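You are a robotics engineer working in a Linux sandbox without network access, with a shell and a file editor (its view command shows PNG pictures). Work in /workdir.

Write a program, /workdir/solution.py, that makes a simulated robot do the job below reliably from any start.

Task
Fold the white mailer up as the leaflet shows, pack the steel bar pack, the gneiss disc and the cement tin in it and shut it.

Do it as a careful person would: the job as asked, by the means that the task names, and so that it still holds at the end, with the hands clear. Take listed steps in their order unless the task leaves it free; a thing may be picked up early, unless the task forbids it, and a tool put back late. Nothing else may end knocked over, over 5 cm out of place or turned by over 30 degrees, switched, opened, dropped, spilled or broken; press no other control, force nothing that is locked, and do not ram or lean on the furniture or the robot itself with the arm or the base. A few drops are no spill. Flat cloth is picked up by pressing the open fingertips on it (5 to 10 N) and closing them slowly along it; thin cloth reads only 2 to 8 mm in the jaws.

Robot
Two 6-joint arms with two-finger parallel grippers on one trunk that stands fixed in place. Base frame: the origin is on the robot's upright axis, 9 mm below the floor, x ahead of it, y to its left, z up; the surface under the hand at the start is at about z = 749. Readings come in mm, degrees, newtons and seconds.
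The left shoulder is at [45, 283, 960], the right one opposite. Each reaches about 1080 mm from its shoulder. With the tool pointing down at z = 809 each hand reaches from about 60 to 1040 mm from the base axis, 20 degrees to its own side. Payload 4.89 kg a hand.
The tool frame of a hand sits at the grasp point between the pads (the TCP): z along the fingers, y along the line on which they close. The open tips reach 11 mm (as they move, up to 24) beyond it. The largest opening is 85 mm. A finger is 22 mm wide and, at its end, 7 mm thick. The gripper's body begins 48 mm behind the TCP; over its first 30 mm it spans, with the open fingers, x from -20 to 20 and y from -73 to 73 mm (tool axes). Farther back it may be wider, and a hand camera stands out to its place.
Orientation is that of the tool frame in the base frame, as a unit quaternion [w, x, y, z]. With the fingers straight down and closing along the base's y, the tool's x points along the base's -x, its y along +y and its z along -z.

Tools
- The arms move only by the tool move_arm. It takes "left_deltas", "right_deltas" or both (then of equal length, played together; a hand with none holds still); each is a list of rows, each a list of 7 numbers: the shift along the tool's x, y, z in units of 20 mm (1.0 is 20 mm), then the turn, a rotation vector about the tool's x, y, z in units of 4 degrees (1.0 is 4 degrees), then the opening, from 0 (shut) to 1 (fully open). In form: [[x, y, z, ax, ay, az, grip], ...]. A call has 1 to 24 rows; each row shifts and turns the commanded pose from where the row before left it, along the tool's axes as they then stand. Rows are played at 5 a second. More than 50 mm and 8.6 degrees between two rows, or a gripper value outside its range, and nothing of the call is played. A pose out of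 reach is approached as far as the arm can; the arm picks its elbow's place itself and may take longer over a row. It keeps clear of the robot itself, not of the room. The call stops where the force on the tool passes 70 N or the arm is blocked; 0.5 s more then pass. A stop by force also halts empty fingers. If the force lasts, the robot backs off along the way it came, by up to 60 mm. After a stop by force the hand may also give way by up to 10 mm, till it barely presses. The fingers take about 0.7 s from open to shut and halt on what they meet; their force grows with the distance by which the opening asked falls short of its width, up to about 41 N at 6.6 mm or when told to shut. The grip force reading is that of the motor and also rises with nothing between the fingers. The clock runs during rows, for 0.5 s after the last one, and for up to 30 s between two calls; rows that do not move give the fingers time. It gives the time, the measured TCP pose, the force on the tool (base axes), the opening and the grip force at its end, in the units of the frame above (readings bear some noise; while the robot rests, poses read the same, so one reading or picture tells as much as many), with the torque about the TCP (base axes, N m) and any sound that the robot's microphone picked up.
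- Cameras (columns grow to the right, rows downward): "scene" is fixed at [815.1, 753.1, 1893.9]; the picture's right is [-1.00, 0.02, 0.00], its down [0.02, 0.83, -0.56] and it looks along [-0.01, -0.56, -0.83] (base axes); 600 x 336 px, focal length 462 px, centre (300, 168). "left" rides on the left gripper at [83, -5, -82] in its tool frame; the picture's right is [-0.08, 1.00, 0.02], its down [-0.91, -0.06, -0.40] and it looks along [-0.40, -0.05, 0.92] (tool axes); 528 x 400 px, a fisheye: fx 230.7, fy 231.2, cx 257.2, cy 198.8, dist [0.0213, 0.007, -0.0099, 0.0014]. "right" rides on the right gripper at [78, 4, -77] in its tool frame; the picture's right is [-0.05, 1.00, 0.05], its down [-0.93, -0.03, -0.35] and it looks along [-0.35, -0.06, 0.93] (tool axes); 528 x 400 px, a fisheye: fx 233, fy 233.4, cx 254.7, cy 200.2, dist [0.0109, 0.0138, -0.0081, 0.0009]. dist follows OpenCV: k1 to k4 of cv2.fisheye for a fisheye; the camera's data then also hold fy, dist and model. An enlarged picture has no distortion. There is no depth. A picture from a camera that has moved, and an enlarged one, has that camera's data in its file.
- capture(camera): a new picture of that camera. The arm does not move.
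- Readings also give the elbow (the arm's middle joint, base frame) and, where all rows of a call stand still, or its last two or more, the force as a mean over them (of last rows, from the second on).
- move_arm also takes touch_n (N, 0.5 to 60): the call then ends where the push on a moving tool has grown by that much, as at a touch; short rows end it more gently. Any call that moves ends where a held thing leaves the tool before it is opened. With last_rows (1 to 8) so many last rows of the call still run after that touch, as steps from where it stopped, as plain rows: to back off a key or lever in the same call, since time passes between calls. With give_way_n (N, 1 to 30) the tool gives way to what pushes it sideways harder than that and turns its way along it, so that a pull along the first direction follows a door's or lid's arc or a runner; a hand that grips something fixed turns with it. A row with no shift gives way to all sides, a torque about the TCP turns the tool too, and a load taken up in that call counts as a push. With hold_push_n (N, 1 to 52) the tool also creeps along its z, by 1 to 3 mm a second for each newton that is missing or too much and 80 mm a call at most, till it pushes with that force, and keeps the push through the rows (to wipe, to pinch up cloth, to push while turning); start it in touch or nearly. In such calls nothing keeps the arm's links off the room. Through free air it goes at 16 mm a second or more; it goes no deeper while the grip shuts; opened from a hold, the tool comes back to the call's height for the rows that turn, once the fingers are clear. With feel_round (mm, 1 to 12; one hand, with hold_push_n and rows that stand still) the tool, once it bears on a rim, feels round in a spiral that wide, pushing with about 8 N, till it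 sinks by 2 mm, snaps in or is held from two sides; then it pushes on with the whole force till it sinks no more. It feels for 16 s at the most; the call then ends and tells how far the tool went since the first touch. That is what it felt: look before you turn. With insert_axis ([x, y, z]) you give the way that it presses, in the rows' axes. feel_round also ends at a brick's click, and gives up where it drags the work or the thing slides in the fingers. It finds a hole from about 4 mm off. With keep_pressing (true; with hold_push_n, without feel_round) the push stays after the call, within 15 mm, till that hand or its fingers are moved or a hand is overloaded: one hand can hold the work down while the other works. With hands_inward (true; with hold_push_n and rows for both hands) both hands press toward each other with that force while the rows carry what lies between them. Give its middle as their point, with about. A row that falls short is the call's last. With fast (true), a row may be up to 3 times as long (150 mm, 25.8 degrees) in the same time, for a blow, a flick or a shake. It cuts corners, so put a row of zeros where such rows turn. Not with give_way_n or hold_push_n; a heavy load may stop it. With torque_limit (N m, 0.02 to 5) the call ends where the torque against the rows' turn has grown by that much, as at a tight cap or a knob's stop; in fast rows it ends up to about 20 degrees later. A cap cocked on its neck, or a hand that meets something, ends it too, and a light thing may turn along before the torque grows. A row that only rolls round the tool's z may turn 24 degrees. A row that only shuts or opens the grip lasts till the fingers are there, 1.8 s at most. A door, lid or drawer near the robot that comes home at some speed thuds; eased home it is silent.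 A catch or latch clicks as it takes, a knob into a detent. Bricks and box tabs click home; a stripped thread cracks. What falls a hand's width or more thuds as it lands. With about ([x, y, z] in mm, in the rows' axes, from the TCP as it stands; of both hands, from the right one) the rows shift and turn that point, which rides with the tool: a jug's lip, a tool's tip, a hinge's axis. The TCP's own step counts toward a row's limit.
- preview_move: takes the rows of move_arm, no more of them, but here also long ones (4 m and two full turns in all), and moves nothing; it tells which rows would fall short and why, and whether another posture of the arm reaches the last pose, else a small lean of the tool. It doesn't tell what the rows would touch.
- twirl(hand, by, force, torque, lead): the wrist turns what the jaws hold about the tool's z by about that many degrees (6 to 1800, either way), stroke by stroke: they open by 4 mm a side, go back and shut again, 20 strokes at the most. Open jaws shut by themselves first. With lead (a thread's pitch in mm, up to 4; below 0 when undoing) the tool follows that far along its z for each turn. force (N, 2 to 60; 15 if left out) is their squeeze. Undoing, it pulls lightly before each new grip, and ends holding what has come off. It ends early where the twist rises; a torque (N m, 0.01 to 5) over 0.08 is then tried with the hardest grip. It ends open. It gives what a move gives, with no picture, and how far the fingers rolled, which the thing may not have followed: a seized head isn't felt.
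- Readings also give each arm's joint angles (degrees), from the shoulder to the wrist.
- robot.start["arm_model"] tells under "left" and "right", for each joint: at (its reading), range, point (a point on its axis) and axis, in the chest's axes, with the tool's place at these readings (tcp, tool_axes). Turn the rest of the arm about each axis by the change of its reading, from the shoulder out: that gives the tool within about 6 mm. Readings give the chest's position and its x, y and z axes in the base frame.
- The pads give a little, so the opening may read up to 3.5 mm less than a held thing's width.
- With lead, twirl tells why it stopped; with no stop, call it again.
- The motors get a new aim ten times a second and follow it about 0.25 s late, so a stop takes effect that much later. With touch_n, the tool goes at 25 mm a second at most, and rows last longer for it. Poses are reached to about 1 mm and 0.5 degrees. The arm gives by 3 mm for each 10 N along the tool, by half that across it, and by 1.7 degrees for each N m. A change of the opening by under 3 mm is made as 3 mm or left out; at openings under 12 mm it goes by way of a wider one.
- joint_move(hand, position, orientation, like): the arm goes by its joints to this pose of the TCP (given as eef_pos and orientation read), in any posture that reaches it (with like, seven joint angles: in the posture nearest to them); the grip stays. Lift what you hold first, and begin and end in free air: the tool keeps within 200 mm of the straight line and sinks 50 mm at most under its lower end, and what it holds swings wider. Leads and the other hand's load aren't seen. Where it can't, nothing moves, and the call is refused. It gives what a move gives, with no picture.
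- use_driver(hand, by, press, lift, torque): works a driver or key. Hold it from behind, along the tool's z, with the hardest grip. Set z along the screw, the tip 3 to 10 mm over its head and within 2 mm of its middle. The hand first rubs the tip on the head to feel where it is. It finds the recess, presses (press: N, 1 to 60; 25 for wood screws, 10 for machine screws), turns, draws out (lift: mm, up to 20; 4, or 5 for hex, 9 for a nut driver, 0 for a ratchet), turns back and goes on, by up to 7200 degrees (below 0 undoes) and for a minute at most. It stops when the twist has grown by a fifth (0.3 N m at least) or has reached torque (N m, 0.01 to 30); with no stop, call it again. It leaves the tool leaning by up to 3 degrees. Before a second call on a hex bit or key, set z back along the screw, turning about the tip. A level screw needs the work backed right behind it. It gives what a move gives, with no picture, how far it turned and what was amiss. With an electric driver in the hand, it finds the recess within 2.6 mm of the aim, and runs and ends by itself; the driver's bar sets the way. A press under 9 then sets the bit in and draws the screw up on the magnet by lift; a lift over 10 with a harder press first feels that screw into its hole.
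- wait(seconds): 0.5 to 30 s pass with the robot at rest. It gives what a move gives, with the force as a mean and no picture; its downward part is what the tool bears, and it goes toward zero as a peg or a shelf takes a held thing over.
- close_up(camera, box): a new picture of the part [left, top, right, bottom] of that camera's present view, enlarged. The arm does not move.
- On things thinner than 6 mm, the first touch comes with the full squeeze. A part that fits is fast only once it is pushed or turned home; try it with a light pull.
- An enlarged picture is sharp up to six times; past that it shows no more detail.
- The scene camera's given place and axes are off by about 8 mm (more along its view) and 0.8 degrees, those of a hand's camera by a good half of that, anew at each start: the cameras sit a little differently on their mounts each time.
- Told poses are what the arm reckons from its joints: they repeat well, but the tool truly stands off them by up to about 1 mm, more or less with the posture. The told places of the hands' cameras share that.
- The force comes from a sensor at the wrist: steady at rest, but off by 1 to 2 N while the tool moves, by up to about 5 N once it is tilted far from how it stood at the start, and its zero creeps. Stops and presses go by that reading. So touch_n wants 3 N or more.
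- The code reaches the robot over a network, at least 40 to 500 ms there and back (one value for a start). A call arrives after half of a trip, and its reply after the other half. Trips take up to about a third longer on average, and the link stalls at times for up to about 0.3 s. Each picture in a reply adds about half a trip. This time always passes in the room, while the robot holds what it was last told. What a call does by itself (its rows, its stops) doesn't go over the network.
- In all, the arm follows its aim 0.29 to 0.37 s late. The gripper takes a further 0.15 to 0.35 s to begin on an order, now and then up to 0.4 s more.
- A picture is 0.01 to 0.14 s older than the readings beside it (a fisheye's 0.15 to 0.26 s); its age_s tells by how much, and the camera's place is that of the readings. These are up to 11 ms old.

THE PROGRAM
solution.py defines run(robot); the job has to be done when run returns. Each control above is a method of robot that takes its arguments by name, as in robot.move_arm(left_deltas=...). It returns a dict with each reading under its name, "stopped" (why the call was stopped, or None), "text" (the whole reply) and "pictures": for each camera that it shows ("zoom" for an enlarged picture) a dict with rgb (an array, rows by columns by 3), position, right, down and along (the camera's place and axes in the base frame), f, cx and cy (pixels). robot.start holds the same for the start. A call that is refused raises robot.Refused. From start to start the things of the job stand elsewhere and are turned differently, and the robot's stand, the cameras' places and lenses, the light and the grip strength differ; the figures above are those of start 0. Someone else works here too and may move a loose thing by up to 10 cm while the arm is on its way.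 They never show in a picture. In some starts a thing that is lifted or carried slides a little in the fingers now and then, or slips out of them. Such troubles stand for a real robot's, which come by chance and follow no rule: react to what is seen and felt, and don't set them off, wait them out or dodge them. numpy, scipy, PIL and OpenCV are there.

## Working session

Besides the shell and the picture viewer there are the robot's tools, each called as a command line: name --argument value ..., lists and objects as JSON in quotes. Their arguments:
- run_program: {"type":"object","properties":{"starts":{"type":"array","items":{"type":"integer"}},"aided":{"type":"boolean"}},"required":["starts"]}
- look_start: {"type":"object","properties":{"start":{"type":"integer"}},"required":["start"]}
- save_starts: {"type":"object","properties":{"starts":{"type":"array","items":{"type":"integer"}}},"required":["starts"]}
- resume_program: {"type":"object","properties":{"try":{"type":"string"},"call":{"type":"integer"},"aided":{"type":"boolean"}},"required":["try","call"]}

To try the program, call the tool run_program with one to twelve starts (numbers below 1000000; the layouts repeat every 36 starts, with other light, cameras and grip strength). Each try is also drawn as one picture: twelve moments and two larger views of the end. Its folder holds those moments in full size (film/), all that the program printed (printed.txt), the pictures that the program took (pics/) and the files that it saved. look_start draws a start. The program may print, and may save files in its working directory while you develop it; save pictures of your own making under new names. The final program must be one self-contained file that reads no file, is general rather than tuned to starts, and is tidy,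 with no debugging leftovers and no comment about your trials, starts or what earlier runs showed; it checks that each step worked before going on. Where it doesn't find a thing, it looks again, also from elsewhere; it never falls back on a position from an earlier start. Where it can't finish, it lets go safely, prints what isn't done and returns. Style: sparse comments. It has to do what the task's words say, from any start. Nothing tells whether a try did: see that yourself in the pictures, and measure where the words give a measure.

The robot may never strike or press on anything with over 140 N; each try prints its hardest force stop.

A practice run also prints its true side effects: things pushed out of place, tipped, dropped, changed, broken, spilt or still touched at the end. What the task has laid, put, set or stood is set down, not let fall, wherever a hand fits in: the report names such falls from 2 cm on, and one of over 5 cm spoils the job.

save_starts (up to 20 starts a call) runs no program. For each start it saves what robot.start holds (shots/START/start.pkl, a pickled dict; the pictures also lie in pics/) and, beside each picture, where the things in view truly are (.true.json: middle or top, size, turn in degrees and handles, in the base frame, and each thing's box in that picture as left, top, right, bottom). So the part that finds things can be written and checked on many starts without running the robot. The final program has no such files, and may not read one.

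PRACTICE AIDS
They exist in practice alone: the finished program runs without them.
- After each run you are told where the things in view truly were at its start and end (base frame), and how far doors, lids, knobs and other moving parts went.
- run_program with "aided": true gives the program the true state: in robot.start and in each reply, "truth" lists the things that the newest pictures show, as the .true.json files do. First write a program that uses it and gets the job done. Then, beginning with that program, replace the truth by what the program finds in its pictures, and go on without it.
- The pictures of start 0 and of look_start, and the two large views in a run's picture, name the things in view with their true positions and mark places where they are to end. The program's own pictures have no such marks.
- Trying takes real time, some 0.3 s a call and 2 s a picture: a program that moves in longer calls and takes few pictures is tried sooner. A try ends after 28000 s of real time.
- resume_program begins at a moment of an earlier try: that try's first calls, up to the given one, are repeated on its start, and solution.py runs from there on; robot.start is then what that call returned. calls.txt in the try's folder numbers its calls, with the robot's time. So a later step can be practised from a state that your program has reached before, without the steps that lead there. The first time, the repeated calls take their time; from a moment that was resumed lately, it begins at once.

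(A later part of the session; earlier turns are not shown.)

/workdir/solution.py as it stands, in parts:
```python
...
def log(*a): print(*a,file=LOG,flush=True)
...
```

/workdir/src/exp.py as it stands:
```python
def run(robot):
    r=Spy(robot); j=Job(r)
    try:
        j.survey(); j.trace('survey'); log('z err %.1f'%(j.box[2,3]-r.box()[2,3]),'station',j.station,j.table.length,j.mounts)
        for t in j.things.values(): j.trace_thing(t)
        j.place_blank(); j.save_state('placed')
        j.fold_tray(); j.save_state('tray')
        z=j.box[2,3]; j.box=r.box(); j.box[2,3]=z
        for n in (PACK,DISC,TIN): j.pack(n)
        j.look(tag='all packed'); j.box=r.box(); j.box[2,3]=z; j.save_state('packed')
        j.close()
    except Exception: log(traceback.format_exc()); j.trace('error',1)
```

```bash
cd /workdir && cat > lg.sh <<'E'
#!/bin/bash
# ./lg.sh RUN_start [from-regex] : compact log
cd /workdir; sed -n "/${2:-.}/,\$p" runs/$1/log.txt | grep -v '^    [ ~^]*[~^]$\|Traceback\|File "solution.py", line [0-9]*, in \(run\|go\)' | sed 's/  */ /g; s/\[ /[/g' | cut -c1-${W:-200}
E
chmod +x lg.sh; ./lg.sh 031_start1
```

```text
 spot steel bar pack [0.56]
 spot cement tin [0.46]
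 spot gneiss disc [0.06]
 spot steel bar pack [0.56]
 spot cement tin [0.46]
 spot gneiss disc [0.06]
 18 32.8 survey l[37 56 296] e1 w0 F[0 0 0] r[505 97 296] e2 w0 F[0 0 0] box [-1 0 0 0] 
z err 0.6 station -610.0 1195.0 {1: array([-0.3, -2.9, 8.1, 0.3, 0. , -0.3]), -1: array([-0.1, -1.3, 0.4, -0. , 0.1, 0.4])}
 thing steel bar pack err [1.1 0.4] size [74.2 48.1] [74. 48. 18.] yaw err 0
 thing cement tin err [3.2 0.7] size [45.9 45.9] [50. 50. 19.] 
 thing gneiss disc err [2.5 0.8] size [50.5 50.5] [55. 55. 19.] 
 park cement tin 1 195 0 [-249.2 376.8 0. ]
 spot cement tin [0.46]
 thing cement tin err [2.1 1.3] size [48.8 48.8] [50. 50. 19.] 
 29 54.4 set down l[-212 -490 265] e1 w85 F[-1 0 0] r[417 193 4] e0 w50 F[-1 0 1] box [-1 0 0 0] 
 park gneiss disc -1 180 15 [-969.4 77.4 0. ]
 spot gneiss disc [0.08]
 thing gneiss disc err [1.4 -0.7] size [52. 52.] [55. 55. 19.] 
 42 79.5 set down l[-348 42 7] e0 w55 F[0 0 0] r[746 163 263] e0 w85 F[-1 0 0] box [-1 0 0 0] 
 cage {1: ('wing', 1), -1: ('wing', -1)} 7 7
 box agreed 0.99
 52 95.8 down l[-143 138 0] e3 w0 F[1 -1 3] r[147 138 0] e0 w0 F[0 0 0] box [0 -1 0 0] 
 54 99.3 slid l[-122 133 0] e2 w0 F[-1 0 0] r[129 134 1] e1 w0 F[0 0 0] box [0 1 0 0] 
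 box agreed 0.92
 box agreed 1.0
 70 118.8 studied l[-169 108 170] e2 w0 F[-1 1 0] r[170 109 170] e0 w0 F[0 0 0] box [0 -1 0 0] 
== state placed call 70
 74 131.1 tipped l[0 -122 -7] e2 w85 F[0 1 3] r[111 285 24] e1 w0 F[-1 -1 0] box [0 -4 0 14] fw=-4
 75 133.2 under l[0 -122 -7] e2 w85 F[0 1 3] r[69 264 24] e1 w0 F[-1 -2 0] box [-1 -4 0 14] fw=-4
 76 136.7 resting l[1 -30 16] e2 w85 F[-1 4 0] r[69 264 24] e1 w0 F[0 -1 0] box [-1 -2 1 6] bw=3 l=2
 78 138.7 pressed l[1 -30 11] e0 w86 F[1 4 33] r[69 264 24] e1 w0 F[0 -2 0] box [-1 -2 1 0] bw=9 fw=1 l=7
 80 143.3 upright l[1 -30 11] e0 w86 F[0 4 36] r[68 71 190] e1 w0 F[0 0 1] box [-1 -2 1 0] bw=84 fw=1 l=10 tf=1
 81 146.9 pushed l[1 -30 11] e0 w86 F[1 5 35] r[1 26 34] e5 w0 F[4 8 10] box [-1 -2 1 0] bw=140 fw=1 lbe=-10 l=-2 rbe=-10 tf=1
 83 153.8 held l[1 -30 11] e0 w86 F[1 3 35] r[1 25 33] e5 w0 F[2 7 8] box [-1 -2 1 0] bw=141 fw=1 lbe=-14 l=-3 rbe=-14 tf=1
 85 159.5 back done l[1 -30 11] e0 w86 F[1 4 36] r[220 -70 171] e1 w0 F[0 0 0] box [-1 -2 1 0] bw=81 fw=1
 94 176.9 pushed l[-40 -30 29] e7 w0 F[1 -15 8] r[28 15 4] e1 w0 F[8 0 36] box [-2 0 0 0] bw=80 fw=142 lfe=-13 rfe=-13
 96 183.8 held l[-40 -29 27] e5 w0 F[-1 -10 5] r[28 15 4] e1 w0 F[8 1 36] box [-2 0 0 0] bw=80 fw=146 lfe=-26 rfe=-26
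 97 188.9 front done l[-219 -71 171] e2 w0 F[-1 0 0] r[28 15 4] e1 w0 F[9 0 36] box [-2 0 0 0] bw=80 fw=86 lfe=-10 rfe=-10
103 198.0 ear l[-64 -38 20] e1 w0 F[-2 0 0] r[28 15 4] e1 w0 F[8 0 36] box [-2 0 0 0] bw=80 fw=80 lfe=162 rfe=-10
105 203.9 ear done l[-190 0 111] e1 w0 F[-2 0 0] r[28 15 4] e2 w0 F[8 0 36] box [-3 -1 0 0] bw=80 fw=80 rfe=-10
107 212.8 ear l[-65 38 21] e2 w0 F[-2 0 0] r[27 15 4] e2 w0 F[7 0 35] box [-3 0 0 0] bw=75 fw=80 lbe=158 lfe=93 rfe=-10
109 220.5 ear done l[-191 -1 111] e2 w0 F[-1 0 1] r[27 15 3] e2 w0 F[4 0 35] box [-3 0 0 0] bw=75 fw=80 lbe=91 rfe=-10
 box agreed 0.91
124 244.2 ear l[-30 0 3] e0 w0 F[4 -6 31] r[64 -39 21] e1 w0 F[0 0 0] box [-1 -1 0 0] bw=75 fw=78 lbe=91 lfe=93 rfe=159
126 250.1 ear done l[-30 0 3] e0 w0 F[3 -6 31] r[191 -1 111] e1 w0 F[0 -1 0] box [-1 0 0 0] bw=75 fw=78 lbe=91 lfe=93 rfe=93
128 258.1 ear l[-30 0 3] e0 w0 F[4 -6 30] r[64 39 21] e1 w0 F[1 -1 0] box [-1 0 0 0] bw=71 fw=78 lbe=91 lfe=93 rbe=156 rfe=93
130 265.6 ear done l[-30 0 3] e1 w0 F[3 -5 30] r[191 -1 111] e1 w0 F[-1 0 0] box [-1 0 0 0] bw=71 fw=78 lbe=91 lfe=93 rbe=90 rfe=93
 box agreed 0.95
== state ears call 141
144 284.3 pinched l[-221 -70 170] e1 w0 F[0 0 0] r[50 -61 42] e1 w3 F[-1 -1 0] box [0 0 0 0] bw=71 fw=90 lbe=91 lfe=93 rbe=90 rfe=92
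145 285.5 shifted l[-221 -70 170] e1 w0 F[-1 0 0] r[50 -61 42] e1 w3 F[-1 -1 0] box [0 0 0 0] bw=71 fw=90 lbe=91 lfe=93 rbe=90 rfe=92
147 286.9 lifted l[-221 -70 170] e1 w0 F[-1 0 0] r[53 -61 71] e1 w3 F[0 -1 0] box [-1 0 0 12] bw=71 fw=79 lfe=93 rbe=90 rfe=92 row=3
148 289.7 under l[-230 6 6] e1 w0 F[-2 1 0] r[53 -61 71] e1 w3 F[0 -1 0] box [-1 0 0 12] bw=71 fw=79 lbe=91 lfe=93 rbe=90 rfe=92 row=4
149 291.1 lowered l[-230 7 6] e1 w0 F[-3 1 0] r[50 -61 42] e1 w3 F[0 0 1] box [0 0 0 0] bw=71 fw=90 lbe=91 lfe=93 liw=4 low=10 lwt=5 rbe=90 rfe=92
151 293.6 raised l[-134 -1 101] e1 w0 F[-2 0 0] r[50 -61 42] e1 w3 F[1 -1 0] box [0 0 0 0] bw=71 fw=90 lbe=91 lfe=93 liw=7 low=74 lwt=7 rbe=90 rfe=92
154 298.6 level l[-84 0 73] e2 w54 F[-1 -1 3] r[51 -61 42] e1 w3 F[1 0 -1] box [0 1 0 0] bw=71 fw=90 lbe=99 lfe=93 liw=30 low=90 lwt=52 rbe=90 rfe=92
158 306.0 upright l[-84 0 72] e1 w53 F[-2 0 1] r[131 71 136] e1 w0 F[0 -1 0] box [2 -8 -6 0] bw=82 fw=90 lbe=92 lfe=93 liw=32 low=90 lwt=54 l=2 rbe=90 rlw=2 tf=1
159 308.4 rolled l[-94 0 29] e1 w53 F[1 0 1] r[131 71 136] e1 w0 F[0 -1 0] box [3 -9 -6 0] bw=82 fw=86 lbe=89 lfe=91 liw=80 low=88 lwt=71 l=1 rbe=90 rlw=2 tf=1
160 310.0 near l[-95 0 19] e1 w35 F[0 0 2] r[131 71 136] e1 w0 F[0 -1 0] box [0 -9 -6 0] bw=82 fw=86 lbe=90 lfe=90 liw=89 low=89 lwt=73 l=1 rbe=90 rlw=2 tf=1
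161 312.6 shut l[-95 -1 18] e1 w17 F[0 -4 3] r[131 71 136] e2 w0 F[0 0 0] box [7 -7 -5 0] bw=83 fw=86 lbe=90 lfe=90 liw=114 low=90 lwt=66 l=3 rbe=90 rlw=2 tf=1
162 315.6 righted l[-100 0 20] e1 w10 F[0 -2 -1] r[131 71 136] e2 w0 F[0 0 0] box [0 -2 -2 2] bw=83 fw=86 lbe=90 lfe=90 liw=119 low=90 lwt=61 l=5 rbe=90 rlw=6 tf=1
163 317.0 lean l[-101 1 23] e2 w12 F[0 -4 3] r[130 71 136] e1 w0 F[1 1 0] box [0 0 -2 2] bw=83 fw=86 lbe=90 lfe=90 liw=113 low=90 lwt=66 l=6 rbe=90 rlw=8 tf=1
164 318.2 lean l[-102 1 24] e3 w14 F[-1 -4 3] r[130 71 136] e1 w0 F[1 0 -1] box [0 0 -2 2] bw=83 fw=86 lbe=90 lfe=90 liw=111 low=90 lwt=69 l=7 rbe=90 rlw=8 tf=1
165 319.5 lean l[-103 1 23] e3 w16 F[0 -3 4] r[130 71 136] e1 w0 F[0 1 -1] box [0 -1 -2 2] bw=84 fw=86 lbe=90 lfe=90 liw=109 low=90 lwt=71 l=7 rbe=90 rlw=8 tf=1
169 327.1 tamp l[-100 0 55] e2 w9 F[0 -1 0] r[130 70 136] e1 w0 F[0 0 1] box [2 -4 -2 7] bw=91 fw=86 lbe=90 lfe=90 liw=121 llw=-1 low=90 lwt=58 l=3 rbe=89 rlw=5
 box agreed 0.35
 j.fold_tray(); j.save_state('tray')
 File "solution.py", line 1448, in fold_tray
 self.find_box(self.look(tag='left'), [(name, 1) for name in ('outer', 'top', 'inner')])
 File "solution.py", line 942, in find_box
 raise Failed("the mailer was lost from sight")
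<run_path>.Failed: the mailer was lost from sight

176 335.5 error l[-105 26 164] e11 w9 F[-1 0 -1] r[334 105 171] e2 w0 F[0 0 0] box [-3 40 9 20] bw=91 fw=86 lfe=90 liw=120 llw=-1 low=90 lwt=60 l=1 rfe=92 riw=1 rwt=1 tf=1
```

```bash
cd /workdir && ./lg.sh 031_start7 | tail -32; echo; ./lg.sh 031_start29 studied
```

```text
 18 31.4 survey l[20 13 292] e1 w0 F[-1 0 0] r[444 59 290] e0 w0 F[0 -1 0] box [0 1 0 0] 
z err -0.4 station -245.0 1200.0 {1: array([4. , 1. , -2.7, 0.5, 0.1, 0.1]), -1: array([-3.4, 1.1, 3.9, -0.1, -0.1, 0. ])}
 thing steel bar pack err [-1.5 0. ] size [64.3 46.1] [70. 45. 16.] yaw err 0
 thing cement tin err [1.4 2.7] size [50.1 50.1] [51. 51. 18.] 
 thing gneiss disc err [-0. 1.5] size [53.6 53.6] [53. 53. 17.] 
 park gneiss disc -1 180 0 [-223.2 479.4 0. ]
 spot gneiss disc [0.06, 0.03]
 thing gneiss disc err [0.1 0.4] size [50.8 50.8] [53. 53. 17.] 
 29 53.3 set down l[458 243 4] e7 w52 F[0 1 5] r[1062 -235 263] e1 w85 F[0 -1 0] box [0 1 0 0] 
 park cement tin -1 180 0 [-842.9 258.5 0. ]
 spot cement tin [0.49]
 thing cement tin err [0.5 -0.6] size [49.8 49.8] [51. 51. 18.] 
 >> 40 stopped in row 6 (left hand): the held thing left the tool; the commanded pose is now the measured one
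 spot cement tin [0.51]
 park cement tin -1 180 0 [-842.9 258.5 0. ]
 spot cement tin [0.4]
 thing cement tin err [0.7 -0. ] size [49.9 49.9] [51. 51. 18.] 
 56 96.8 set down l[-195 149 4] e0 w51 F[-1 0 1] r[1062 -234 263] e1 w85 F[0 -1 0] box [0 1 0 0] 
 cage {1: ('front', 1), -1: ('wing', -1)} 32 32
 box agreed 0.99
 66 114.1 down l[-146 136 0] e0 w0 F[0 0 2] r[170 -84 0] e3 w0 F[0 0 1] box [1 -1 0 0] 
 69 122.7 slid l[-129 134 3] e3 w0 F[-1 3 10] r[164 -76 3] e3 w0 F[1 0 0] box [-44 2 -2 0] 
 box agreed 0.96
 box agreed 1.0
 j.place_blank(); j.save_state('placed')
 File "solution.py", line 995, in place_blank
 self.study_blank()
 File "solution.py", line 984, in study_blank
 raise Failed("the table's edge was not found")
<run_path>.Failed: the table's edge was not found

 86 141.3 error l[-171 110 169] e1 w0 F[0 1 0] r[168 109 173] e3 w0 F[0 1 0] box [0 -1 0 0] 

 84 113.0 studied l[-171 110 170] e1 w0 F[0 0 0] r[169 111 170] e0 w0 F[-1 0 0] box [-1 -1 0 0] 
== state placed call 84
 88 123.0 tipped l[0 -121 -7] e1 w85 F[-1 0 4] r[110 285 24] e0 w0 F[-1 2 0] box [-1 -5 0 16] fw=-4
 89 124.4 under l[0 -121 -7] e1 w85 F[0 0 4] r[68 264 23] e1 w0 F[-1 2 0] box [-1 -5 0 16] fw=-4
 90 127.3 resting l[-1 -29 33] e19 w85 F[0 1 1] r[68 264 23] e1 w0 F[-1 2 0] box [-7 -4 3 5] l=1
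 92 128.2 pressed l[-1 -29 31] e0 w85 F[-1 1 1] r[68 264 23] e1 w0 F[-1 2 -1] box [-7 -4 3 5] l=1
 >> 93 the left forearm leant on something, up to 23 N
 >> 93 stops so far: 1
 >> 93 stopped in row 1 (left hand): the arm was blocked (arm near the robot's body); the commanded pose is now the measured one
 j.fold_tray(); j.save_state('tray')
 File "solution.py", line 1430, in fold_tray
 self.raise_back()
 File "solution.py", line 1161, in raise_back
 self.go(1, *path, speed=130)
 return self.arms.move({side: list(path)}, **options)
 File "solution.py", line 254, in move
 raise Failed("a move was " + stopped)
<run_path>.Failed: a move was stopped in row 1 (left hand): the arm was blocked (arm near the robot's body); the commanded pose is now the measured one

 94 128.9 error l[-1 -29 29] e2 w85 F[0 2 1] r[68 263 23] e0 w0 F[-1 2 -1] box [-7 -4 4 5] l=1
```

```bash
cd /workdir && ./lg.sh 031_start14 cage | grep -v "ear\b\|agreed" | awk 'NR<16 || /state ears/{f=1} f&&NR>=16&&!g{f=0} /state ears/{g=1;f=1} f' | cut -c1-170
```

```text
 cage {1: ('wing', 1), -1: ('wing', -1)} 25 25
 65 88.8 down l[-149 137 0] e0 w0 F[0 0 1] r[147 137 0] e0 w0 F[0 1 1] box [0 1 -1 0] 
 67 94.5 slid l[-120 136 3] e3 w0 F[0 5 7] r[129 133 3] e3 w0 F[0 3 7] box [41 35 35 0] 
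 cage {1: ('wing', 1), -1: ('wing', -1)} 12 12
 81 106.6 down l[-146 139 0] e0 w0 F[0 0 1] r[148 138 0] e0 w0 F[0 0 1] box [-1 0 0 0] 
 83 110.3 slid l[-121 136 3] e3 w0 F[0 4 6] r[128 134 3] e4 w0 F[1 5 8] box [37 21 28 0] 
 cage {1: ('wing', 1), -1: ('wing', -1)} 11 11
 97 122.3 down l[-146 139 0] e0 w0 F[0 0 1] r[147 139 0] e0 w0 F[0 0 0] box [-1 0 0 0] 
 99 125.8 slid l[-120 136 3] e3 w0 F[1 4 5] r[129 134 3] e3 w0 F[0 4 7] box [31 14 22 0] 
 cage {1: ('wing', 1), -1: ('wing', -1)} 10 10
113 137.6 down l[-145 139 0] e0 w0 F[0 0 1] r[147 139 0] e0 w0 F[-1 1 1] box [-1 0 0 0] 
115 140.8 slid l[-121 136 3] e3 w0 F[0 3 5] r[129 133 0] e0 w0 F[-1 1 0] box [8 -7 5 0] 
131 155.5 studied l[-170 109 170] e1 w0 F[0 0 0] r[170 110 170] e1 w0 F[0 -1 0] box [-1 -1 0 0] 
 cage {1: ('wing', 1), -1: ('wing', -1)} 6 6
139 164.9 down l[-140 139 0] e0 w0 F[0 0 1] r[148 138 0] e0 w0 F[0 1 0] box [0 -1 0 0] 
== state ears call 254
257 346.5 pinched l[-219 -70 170] e1 w0 F[1 1 1] r[50 -61 42] e1 w3 F[-2 -1 2] box [-1 1 -1 0] bw=72 fw=90 lbe=90 lfe=94 rbe=89 rfe=91
258 347.4 shifted l[-219 -70 170] e1 w0 F[1 1 1] r[50 -61 42] e1 w3 F[-2 -1 2] box [-1 1 -1 0] bw=72 fw=90 lbe=90 lfe=94 rbe=89 rfe=91
260 348.6 lifted l[-219 -70 170] e1 w0 F[1 1 1] r[53 -61 71] e1 w3 F[0 0 3] box [-1 0 -1 12] bw=72 fw=79 lfe=94 rbe=89 rfe=90 row=3
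261 350.7 under l[-230 8 7] e1 w0 F[-3 3 1] r[54 -61 71] e1 w3 F[2 -1 3] box [0 -1 -1 12] bw=72 fw=79 lbe=90 lfe=94 rbe=89 rfe=90 row=4
262 351.9 lowered l[-229 7 7] e1 w0 F[-1 2 0] r[49 -61 42] e1 w3 F[0 0 2] box [-1 1 0 0] bw=72 fw=90 lbe=90 lfe=94 liw=5 low=10 lwt=5 rbe=89 rfe=90
264 355.0 raised l[-132 0 101] e1 w0 F[-1 1 1] r[49 -61 42] e1 w3 F[-1 1 2] box [-1 1 -1 0] fw=90 lbe=90 lfe=94 liw=6 low=76 lwt=7 rbe=89 rfe=90
267 358.9 level l[-82 0 72] e2 w53 F[-1 -1 4] r[50 -61 42] e1 w3 F[1 0 1] box [0 2 -1 0] bw=72 fw=90 lbe=99 lfe=94 liw=31 low=90 lwt=52 rbe=89 rfe=90
271 365.8 upright l[-83 0 71] e1 w53 F[-1 0 2] r[130 70 135] e1 w0 F[-1 0 3] box [2 -7 -7 0] bw=82 fw=90 lbe=91 lfe=94 liw=33 low=90 lwt=54 l=2 rbe=89 rlw=2
272 367.4 rolled l[-92 0 29] e3 w53 F[1 -1 3] r[130 70 135] e1 w0 F[-1 0 3] box [3 -8 -7 0] bw=83 fw=85 lbe=90 lfe=92 liw=78 low=89 lwt=71 l=1 rbe=89 rlw=2
274 370.9 shut l[-92 -1 19] e3 w16 F[1 -3 4] r[130 70 136] e1 w0 F[-1 1 3] box [10 -4 -5 0] bw=84 fw=85 lbe=90 lfe=90 liw=113 low=90 lwt=66 l=5 rbe=89 rlw=3
275 373.6 righted l[-99 0 20] e1 w10 F[1 -2 1] r[130 70 135] e1 w0 F[-1 1 3] box [2 0 -2 1] bw=84 fw=85 lbe=90 lfe=90 liw=121 low=90 lwt=59 l=7 rbe=89 rlw=8
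276 374.7 lean l[-99 1 24] e4 w11 F[0 -3 8] r[130 70 136] e1 w0 F[0 1 2] box [2 1 -2 2] bw=84 fw=85 lbe=90 lfe=90 liw=115 low=90 lwt=64 l=8 rbe=89 rlw=9
277 375.6 lean l[-99 1 25] e5 w13 F[0 -4 8] r[130 70 136] e1 w0 F[0 1 3] box [2 1 -2 2] bw=84 fw=85 lbe=90 lfe=90 liw=109 low=90 lwt=71 l=8 rbe=89 rlw=9
278 376.6 lean l[-100 1 25] e5 w15 F[0 -3 9] r[130 70 135] e1 w0 F[0 1 2] box [2 1 -2 2] bw=84 fw=85 lbe=90 lfe=90 liw=102 low=90 lwt=79 l=8 rbe=89 rlw=8
 >> 279 heard: click, click
282 382.0 tamp l[-98 0 66] e11 w0 F[1 -5 22] r[130 70 136] e1 w0 F[-1 0 3] box [2 -3 -6 0] bw=88 fw=88 lbe=90 lfe=90 liw=100 low=90 lwt=81 l=1 rbe=89 rlw=1
== state left call 288
291 396.3 pinched l[-48 -61 41] e2 w3 F[-1 1 1] r[222 -47 171] e1 w0 F[-1 0 3] box [-1 1 0 0] bw=88 fw=89 lbe=90 liw=100 low=90 lwt=80 rbe=89 rfe=90 rlw=1
292 397.2 shifted l[-48 -61 41] e2 w3 F[0 1 1] r[222 -47 171] e1 w0 F[-1 0 2] box [-1 1 0 0] bw=88 fw=90 lbe=90 liw=100 low=90 lwt=80 rbe=89 rfe=90 rlw=1
294 398.1 lifted l[-52 -61 57] e1 w3 F[0 2 0] r[222 -47 171] e1 w0 F[-1 0 2] box [-1 0 0 5] bw=88 fw=90 lbe=90 liw=100 low=90 lwt=80 rfe=90 rlw=1
 !! room right -2
 j.fold_tray(); j.save_state('tray')
 File "solution.py", line 1450, in fold_tray
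 self.roll_side(1)
 File "solution.py", line 1228, in roll_side
 self.go(s, self.at((s * 262, 0, 110), (s * 15, 0)), push(14, 150), push(15, 131), opening=0)
 return self.arms.move({side: list(path)}, **options)
 File "solution.py", line 260, in move
 raise Failed("a hand did not get where it was sent")
<run_path>.Failed: a hand did not get where it was sent

296 399.9 error l[-52 -61 57] e1 w3 F[0 2 0] r[254 -4 53] e53 w0 F[-1 0 2] box [-2 0 0 5] bw=88 fw=90 lbe=90 liw=100 low=90 lwt=80
```

View /workdir/runs/031_start29/film.png

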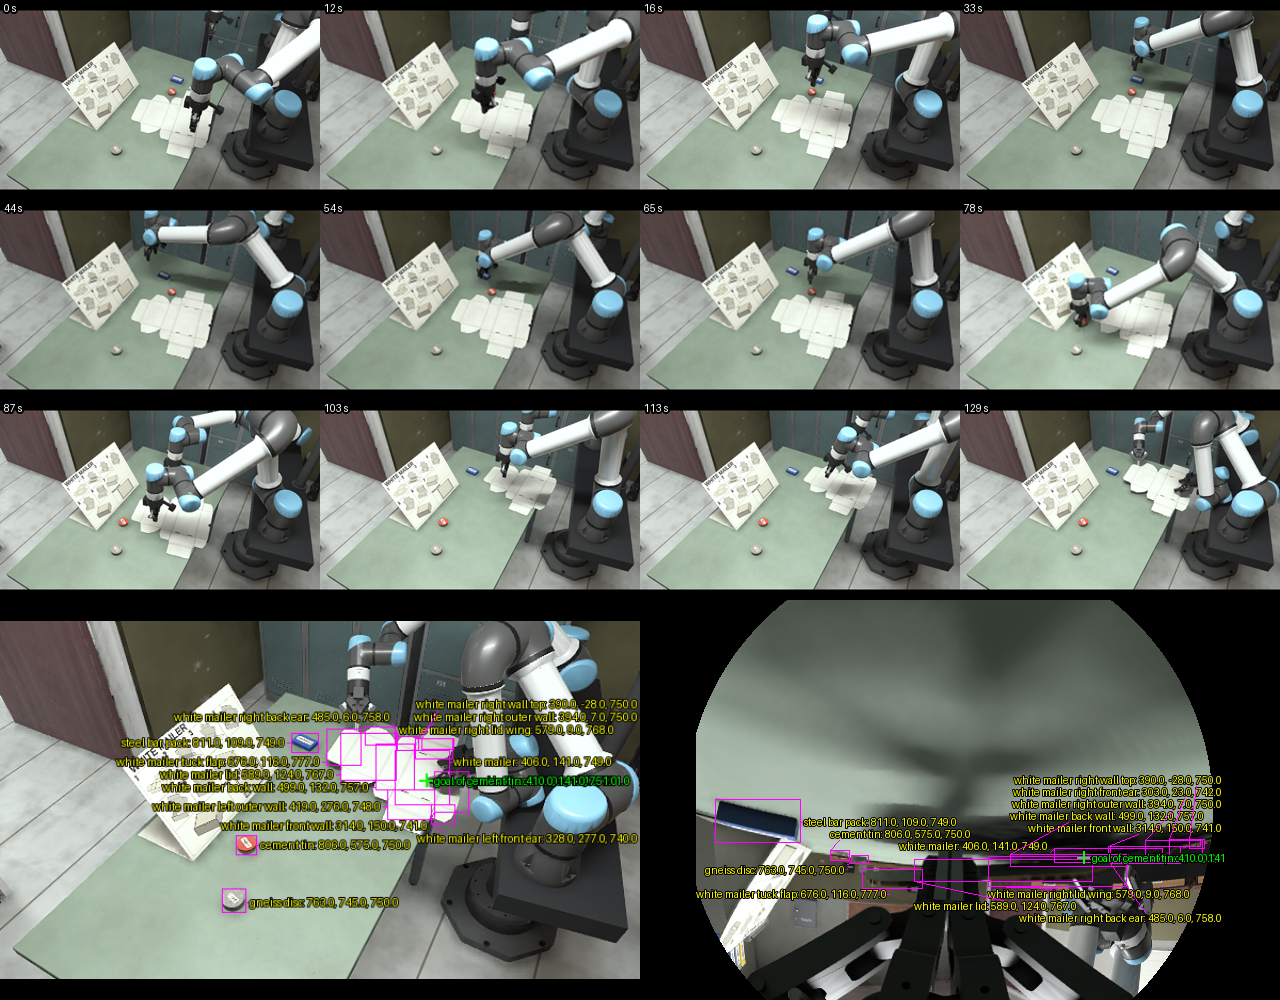

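```bash
cd /workdir
for r in 022 023 024 025; do echo == $r; ./lg.sh ${r}_start0 | sed 's/l\[[^r]*r\[/r[/; s/ \(lbe\|lfe\|liw\|low\|lwt\|rbe\|rfe\|rlw\|tf\|l\)=[-0-9]*//g' | tail -17; done
```

```text
== 022
 17 220.1 raised r[134 0 101] e1 w0 F[0 1 1] box [1 1 0 0] fw=90 riw=7 row=74 rwt=7
 19 224.1 level r[84 0 72] e1 w53 F[1 0 3] box [1 1 0 0] fw=90 riw=12 row=90 rwt=72
 20 225.1 roll105 r[84 0 60] e1 w53 F[1 0 2] box [1 1 0 0] fw=90 riw=11 row=90 rwt=88
 21 226.2 roll120 r[88 0 50] e1 w53 F[0 0 4] box [1 1 0 0] fw=90 riw=14 row=90 rwt=99
 22 227.3 roll135 r[92 0 41] e2 w53 F[0 -1 5] box [1 1 0 0] fw=90 riw=30 row=90 rwt=100
 23 228.3 roll150 r[100 0 33] e1 w53 F[-2 0 4] box [1 1 0 0] fw=90 riw=45 row=90 rwt=100
 24 229.3 roll160 r[107 0 29] e1 w53 F[-3 -1 2] box [1 1 0 0] fw=90 riw=56 row=90 rwt=99
 25 230.7 near r[98 -1 26] e2 w25 F[-7 -2 3] box [3 1 0 0] fw=90 riw=64 row=89 rwt=98
 26 232.3 12 r[98 -1 26] e3 w21 F[-6 -2 4] box [4 1 0 0] fw=90 riw=73 row=89 rwt=91
 27 233.4 shut r[98 -1 26] e3 w21 F[-6 -1 4] box [4 1 0 0] fw=90 riw=74 row=89 rwt=90
 28 235.7 open r[98 -1 27] e3 w30 F[-2 0 1] box [2 1 0 0] fw=90 riw=76 row=89 rwt=84
 31 239.7 tamp r[100 0 67] e1 w0 F[0 0 2] box [1 1 0 0] fw=90 riw=51 row=47 rwt=69
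 32 240.7 tamp r[100 0 67] e4 w0 F[1 0 10] box [1 1 0 0] fw=90 riw=51 row=47 rwt=69
 33 241.8 tamp r[100 0 66] e6 w0 F[2 -1 16] box [1 1 0 0] fw=90 riw=51 row=47 rwt=69
 34 242.8 tamp r[99 0 66] e9 w0 F[2 -3 23] box [1 1 0 0] fw=90 riw=51 row=47 rwt=69
 35 244.0 tamped r[101 -1 100] e1 w0 F[0 0 0] box [2 1 0 0] fw=90 riw=41 row=47 rwt=57
 38 251.4 end r[221 -70 170] e1 w0 F[-1 0 0] box [1 1 0 0] riw=41 row=47 rwt=56
== 023
 22 226.9 roll135 r[96 -1 44] e1 w53 F[-4 -1 2] box [2 1 0 0] fw=90 riw=26 row=90 rwt=100
 23 227.9 roll150 r[103 -1 38] e1 w53 F[-5 -1 0] box [3 1 0 0] fw=90 riw=41 row=90 rwt=99
 24 229.1 roll160 r[109 0 35] e1 w53 F[-5 -1 0] box [3 1 0 1] fw=90 riw=54 row=90 rwt=99
 25 230.5 near r[99 -1 36] e1 w24 F[-4 -1 -1] box [4 0 -1 0] fw=90 riw=57 row=89 rwt=98
 26 231.9 shut r[99 0 36] e0 w18 F[-2 -2 0] box [3 1 0 1] fw=90 riw=72 row=89 rwt=91
 27 233.1 down r[99 0 35] e4 w18 F[-1 -3 10] box [2 1 0 0] fw=90 riw=73 row=89 rwt=91
 28 234.3 down r[99 0 35] e10 w18 F[6 -3 25] box [2 1 0 0] fw=90 riw=73 row=89 rwt=90
 29 235.5 down r[99 0 35] e16 w18 F[8 -2 39] box [2 1 0 0] fw=90 riw=74 row=89 rwt=90
 30 236.8 down r[99 0 35] e22 w18 F[11 -3 53] box [2 1 0 0] fw=90 riw=75 row=89 rwt=90
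 31 238.2 eased r[99 0 35] e6 w18 F[2 0 17] box [2 1 0 0] fw=90 riw=75 row=89 rwt=89
 32 240.6 open r[99 0 36] e7 w30 F[-1 -1 2] box [2 1 0 0] fw=90 riw=69 row=88 rwt=84
 35 244.6 tamp r[100 -1 67] e1 w0 F[-1 0 3] box [1 0 0 0] fw=90 riw=52 row=49 rwt=68
 36 245.7 tamp r[100 -1 66] e3 w0 F[1 -1 9] box [1 0 0 0] fw=90 riw=52 row=49 rwt=68
 37 246.7 tamp r[100 0 66] e6 w0 F[3 -1 15] box [1 0 0 0] fw=90 riw=52 row=49 rwt=68
 38 247.7 tamp r[100 0 66] e9 w0 F[5 -1 22] box [1 0 0 0] fw=90 riw=53 row=49 rwt=66
 39 248.9 tamped r[100 -1 99] e1 w0 F[-1 0 0] box [1 0 0 0] fw=90 riw=44 row=49 rwt=56
 42 256.0 end r[221 -71 169] e1 w0 F[-1 0 0] box [1 0 0 0] riw=44 row=49 rwt=56
== 024
 17 219.9 raised r[134 0 101] e1 w0 F[1 0 0] box [1 1 0 0] fw=90 riw=7 row=74 rwt=7
 19 223.9 level r[84 0 72] e1 w53 F[0 0 3] box [1 1 0 0] fw=90 riw=12 row=90 rwt=72
 20 225.5 rolled r[93 0 30] e2 w54 F[-1 0 3] box [1 1 0 0] fw=90 riw=48 row=90 rwt=100
 21 227.8 near r[94 0 21] e3 w37 F[-1 0 8] box [1 1 0 0] fw=90 riw=61 row=90 rwt=99
 22 229.2 shut r[93 0 22] e5 w29 F[5 0 10] box [-1 1 0 0] fw=90 riw=63 row=90 rwt=97
 23 232.0 righted r[99 0 24] e4 w9 F[0 0 14] box [-1 1 0 0] fw=90 riw=116 row=90 rwt=64
 24 233.2 down r[100 0 24] e10 w9 F[7 -2 28] box [-1 1 0 0] fw=90 riw=116 row=90 rwt=64
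 25 234.4 down r[99 0 24] e16 w9 F[10 -3 42] box [-1 1 0 0] fw=90 riw=115 row=90 rwt=65
 26 235.6 down r[99 0 23] e21 w9 F[11 -2 55] box [-1 1 0 0] fw=90 riw=114 row=90 rwt=65
 27 237.0 eased r[100 0 23] e5 w9 F[0 -3 14] box [-1 1 0 0] fw=90 riw=114 row=90 rwt=66
 28 239.3 open r[100 0 24] e5 w30 F[-1 0 1] box [1 1 0 0] fw=90 riw=94 row=89 rwt=70
 31 243.3 tamp r[100 0 67] e1 w0 F[0 0 3] box [1 1 0 0] fw=90 riw=65 row=51 rwt=54
 32 244.4 tamp r[100 0 66] e3 w0 F[1 -1 10] box [1 1 0 0] fw=90 riw=65 row=51 rwt=54
 33 245.4 tamp r[100 0 66] e6 w0 F[3 -1 16] box [1 1 0 0] fw=90 riw=65 row=51 rwt=54
 34 246.4 tamp r[99 0 66] e9 w0 F[5 -1 23] box [1 1 0 0] fw=90 riw=65 row=52 rwt=54
 35 247.6 tamped r[100 -1 100] e1 w0 F[-1 -1 0] box [1 1 0 0] fw=90 riw=65 row=52 rwt=54
 38 254.8 end r[220 -70 170] e0 w0 F[-1 0 0] box [1 1 0 0] riw=65 row=52 rwt=54
== 025
 1 233.0 lean2 r[100 0 24] e4 w9 F[2 -1 10] box [1 1 1 0] fw=90 riw=115 row=90 rwt=65
 2 234.0 lean4 r[100 1 24] e4 w10 F[7 -6 16] box [0 1 1 0] fw=90 riw=114 row=90 rwt=66
 3 235.0 lean6 r[100 1 23] e4 w11 F[5 -3 11] box [0 1 1 0] fw=90 riw=110 row=90 rwt=70
 4 236.1 lean8 r[101 1 23] e4 w12 F[4 -2 7] box [0 1 1 0] fw=90 riw=105 row=90 rwt=76
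 >> 5 heard: click, click
 5 237.1 lean10 r[101 1 23] e4 w14 F[5 -4 9] box [0 1 1 0] fw=90 riw=100 row=90 rwt=80
 6 238.7 open r[103 1 20] e1 w30 F[0 -1 0] box [1 0 0 0] fw=90 riw=98 row=90 rwt=81
 9 243.4 tamp r[97 -1 66] e13 w0 F[4 -4 31] box [1 0 0 0] fw=90 riw=86 row=90 rwt=94
 10 244.6 tamped r[99 -1 100] e1 w0 F[0 -1 0] box [1 0 0 0] fw=90 riw=86 row=90 rwt=93
 13 252.6 end r[219 -70 170] e1 w0 F[-1 0 0] box [1 0 0 0] riw=86 row=90 rwt=93
```

```bash
cd /workdir && wc -l src/*.py && cat build.sh lg.sh
```

```text
  127 src/10_geom.py
  153 src/20_arms.py
  175 src/30_eyes.py
  181 src/32_table.py
   69 src/38_slide.py
   75 src/39_poses.py
  224 src/40_job.py
  135 src/45_carry.py
  131 src/50_fold.py
   63 src/60_pack.py
   90 src/70_lid.py
   52 src/80_run.py
   67 src/clr.py
   70 src/dev.py
   32 src/e1.py
   12 src/exp.py
   64 src/lib0.py
   98 src/mock.py
    7 src/mock_fold.py
    9 src/mock_plan.py
   36 src/off.py
 1870 total
#!/bin/bash
cd /workdir; cat src/[1-9]*.py > final.py; if [ "$1" = final ]; then cp final.py solution.py; else cat final.py src/dev.py src/exp.py > solution.py; fi; python3 -m py_compile solution.py
#!/bin/bash
# ./lg.sh RUN_start [from-regex] : compact log
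cd /workdir; sed -n "/${2:-.}/,\$p" runs/$1/log.txt | grep -v '^    [ ~^]*[~^]$\|Traceback\|File "solution.py", line [0-9]*, in \(run\|go\)' | sed 's/  */ /g; s/\[ /[/g' | cut -c1-${W:-200}
```

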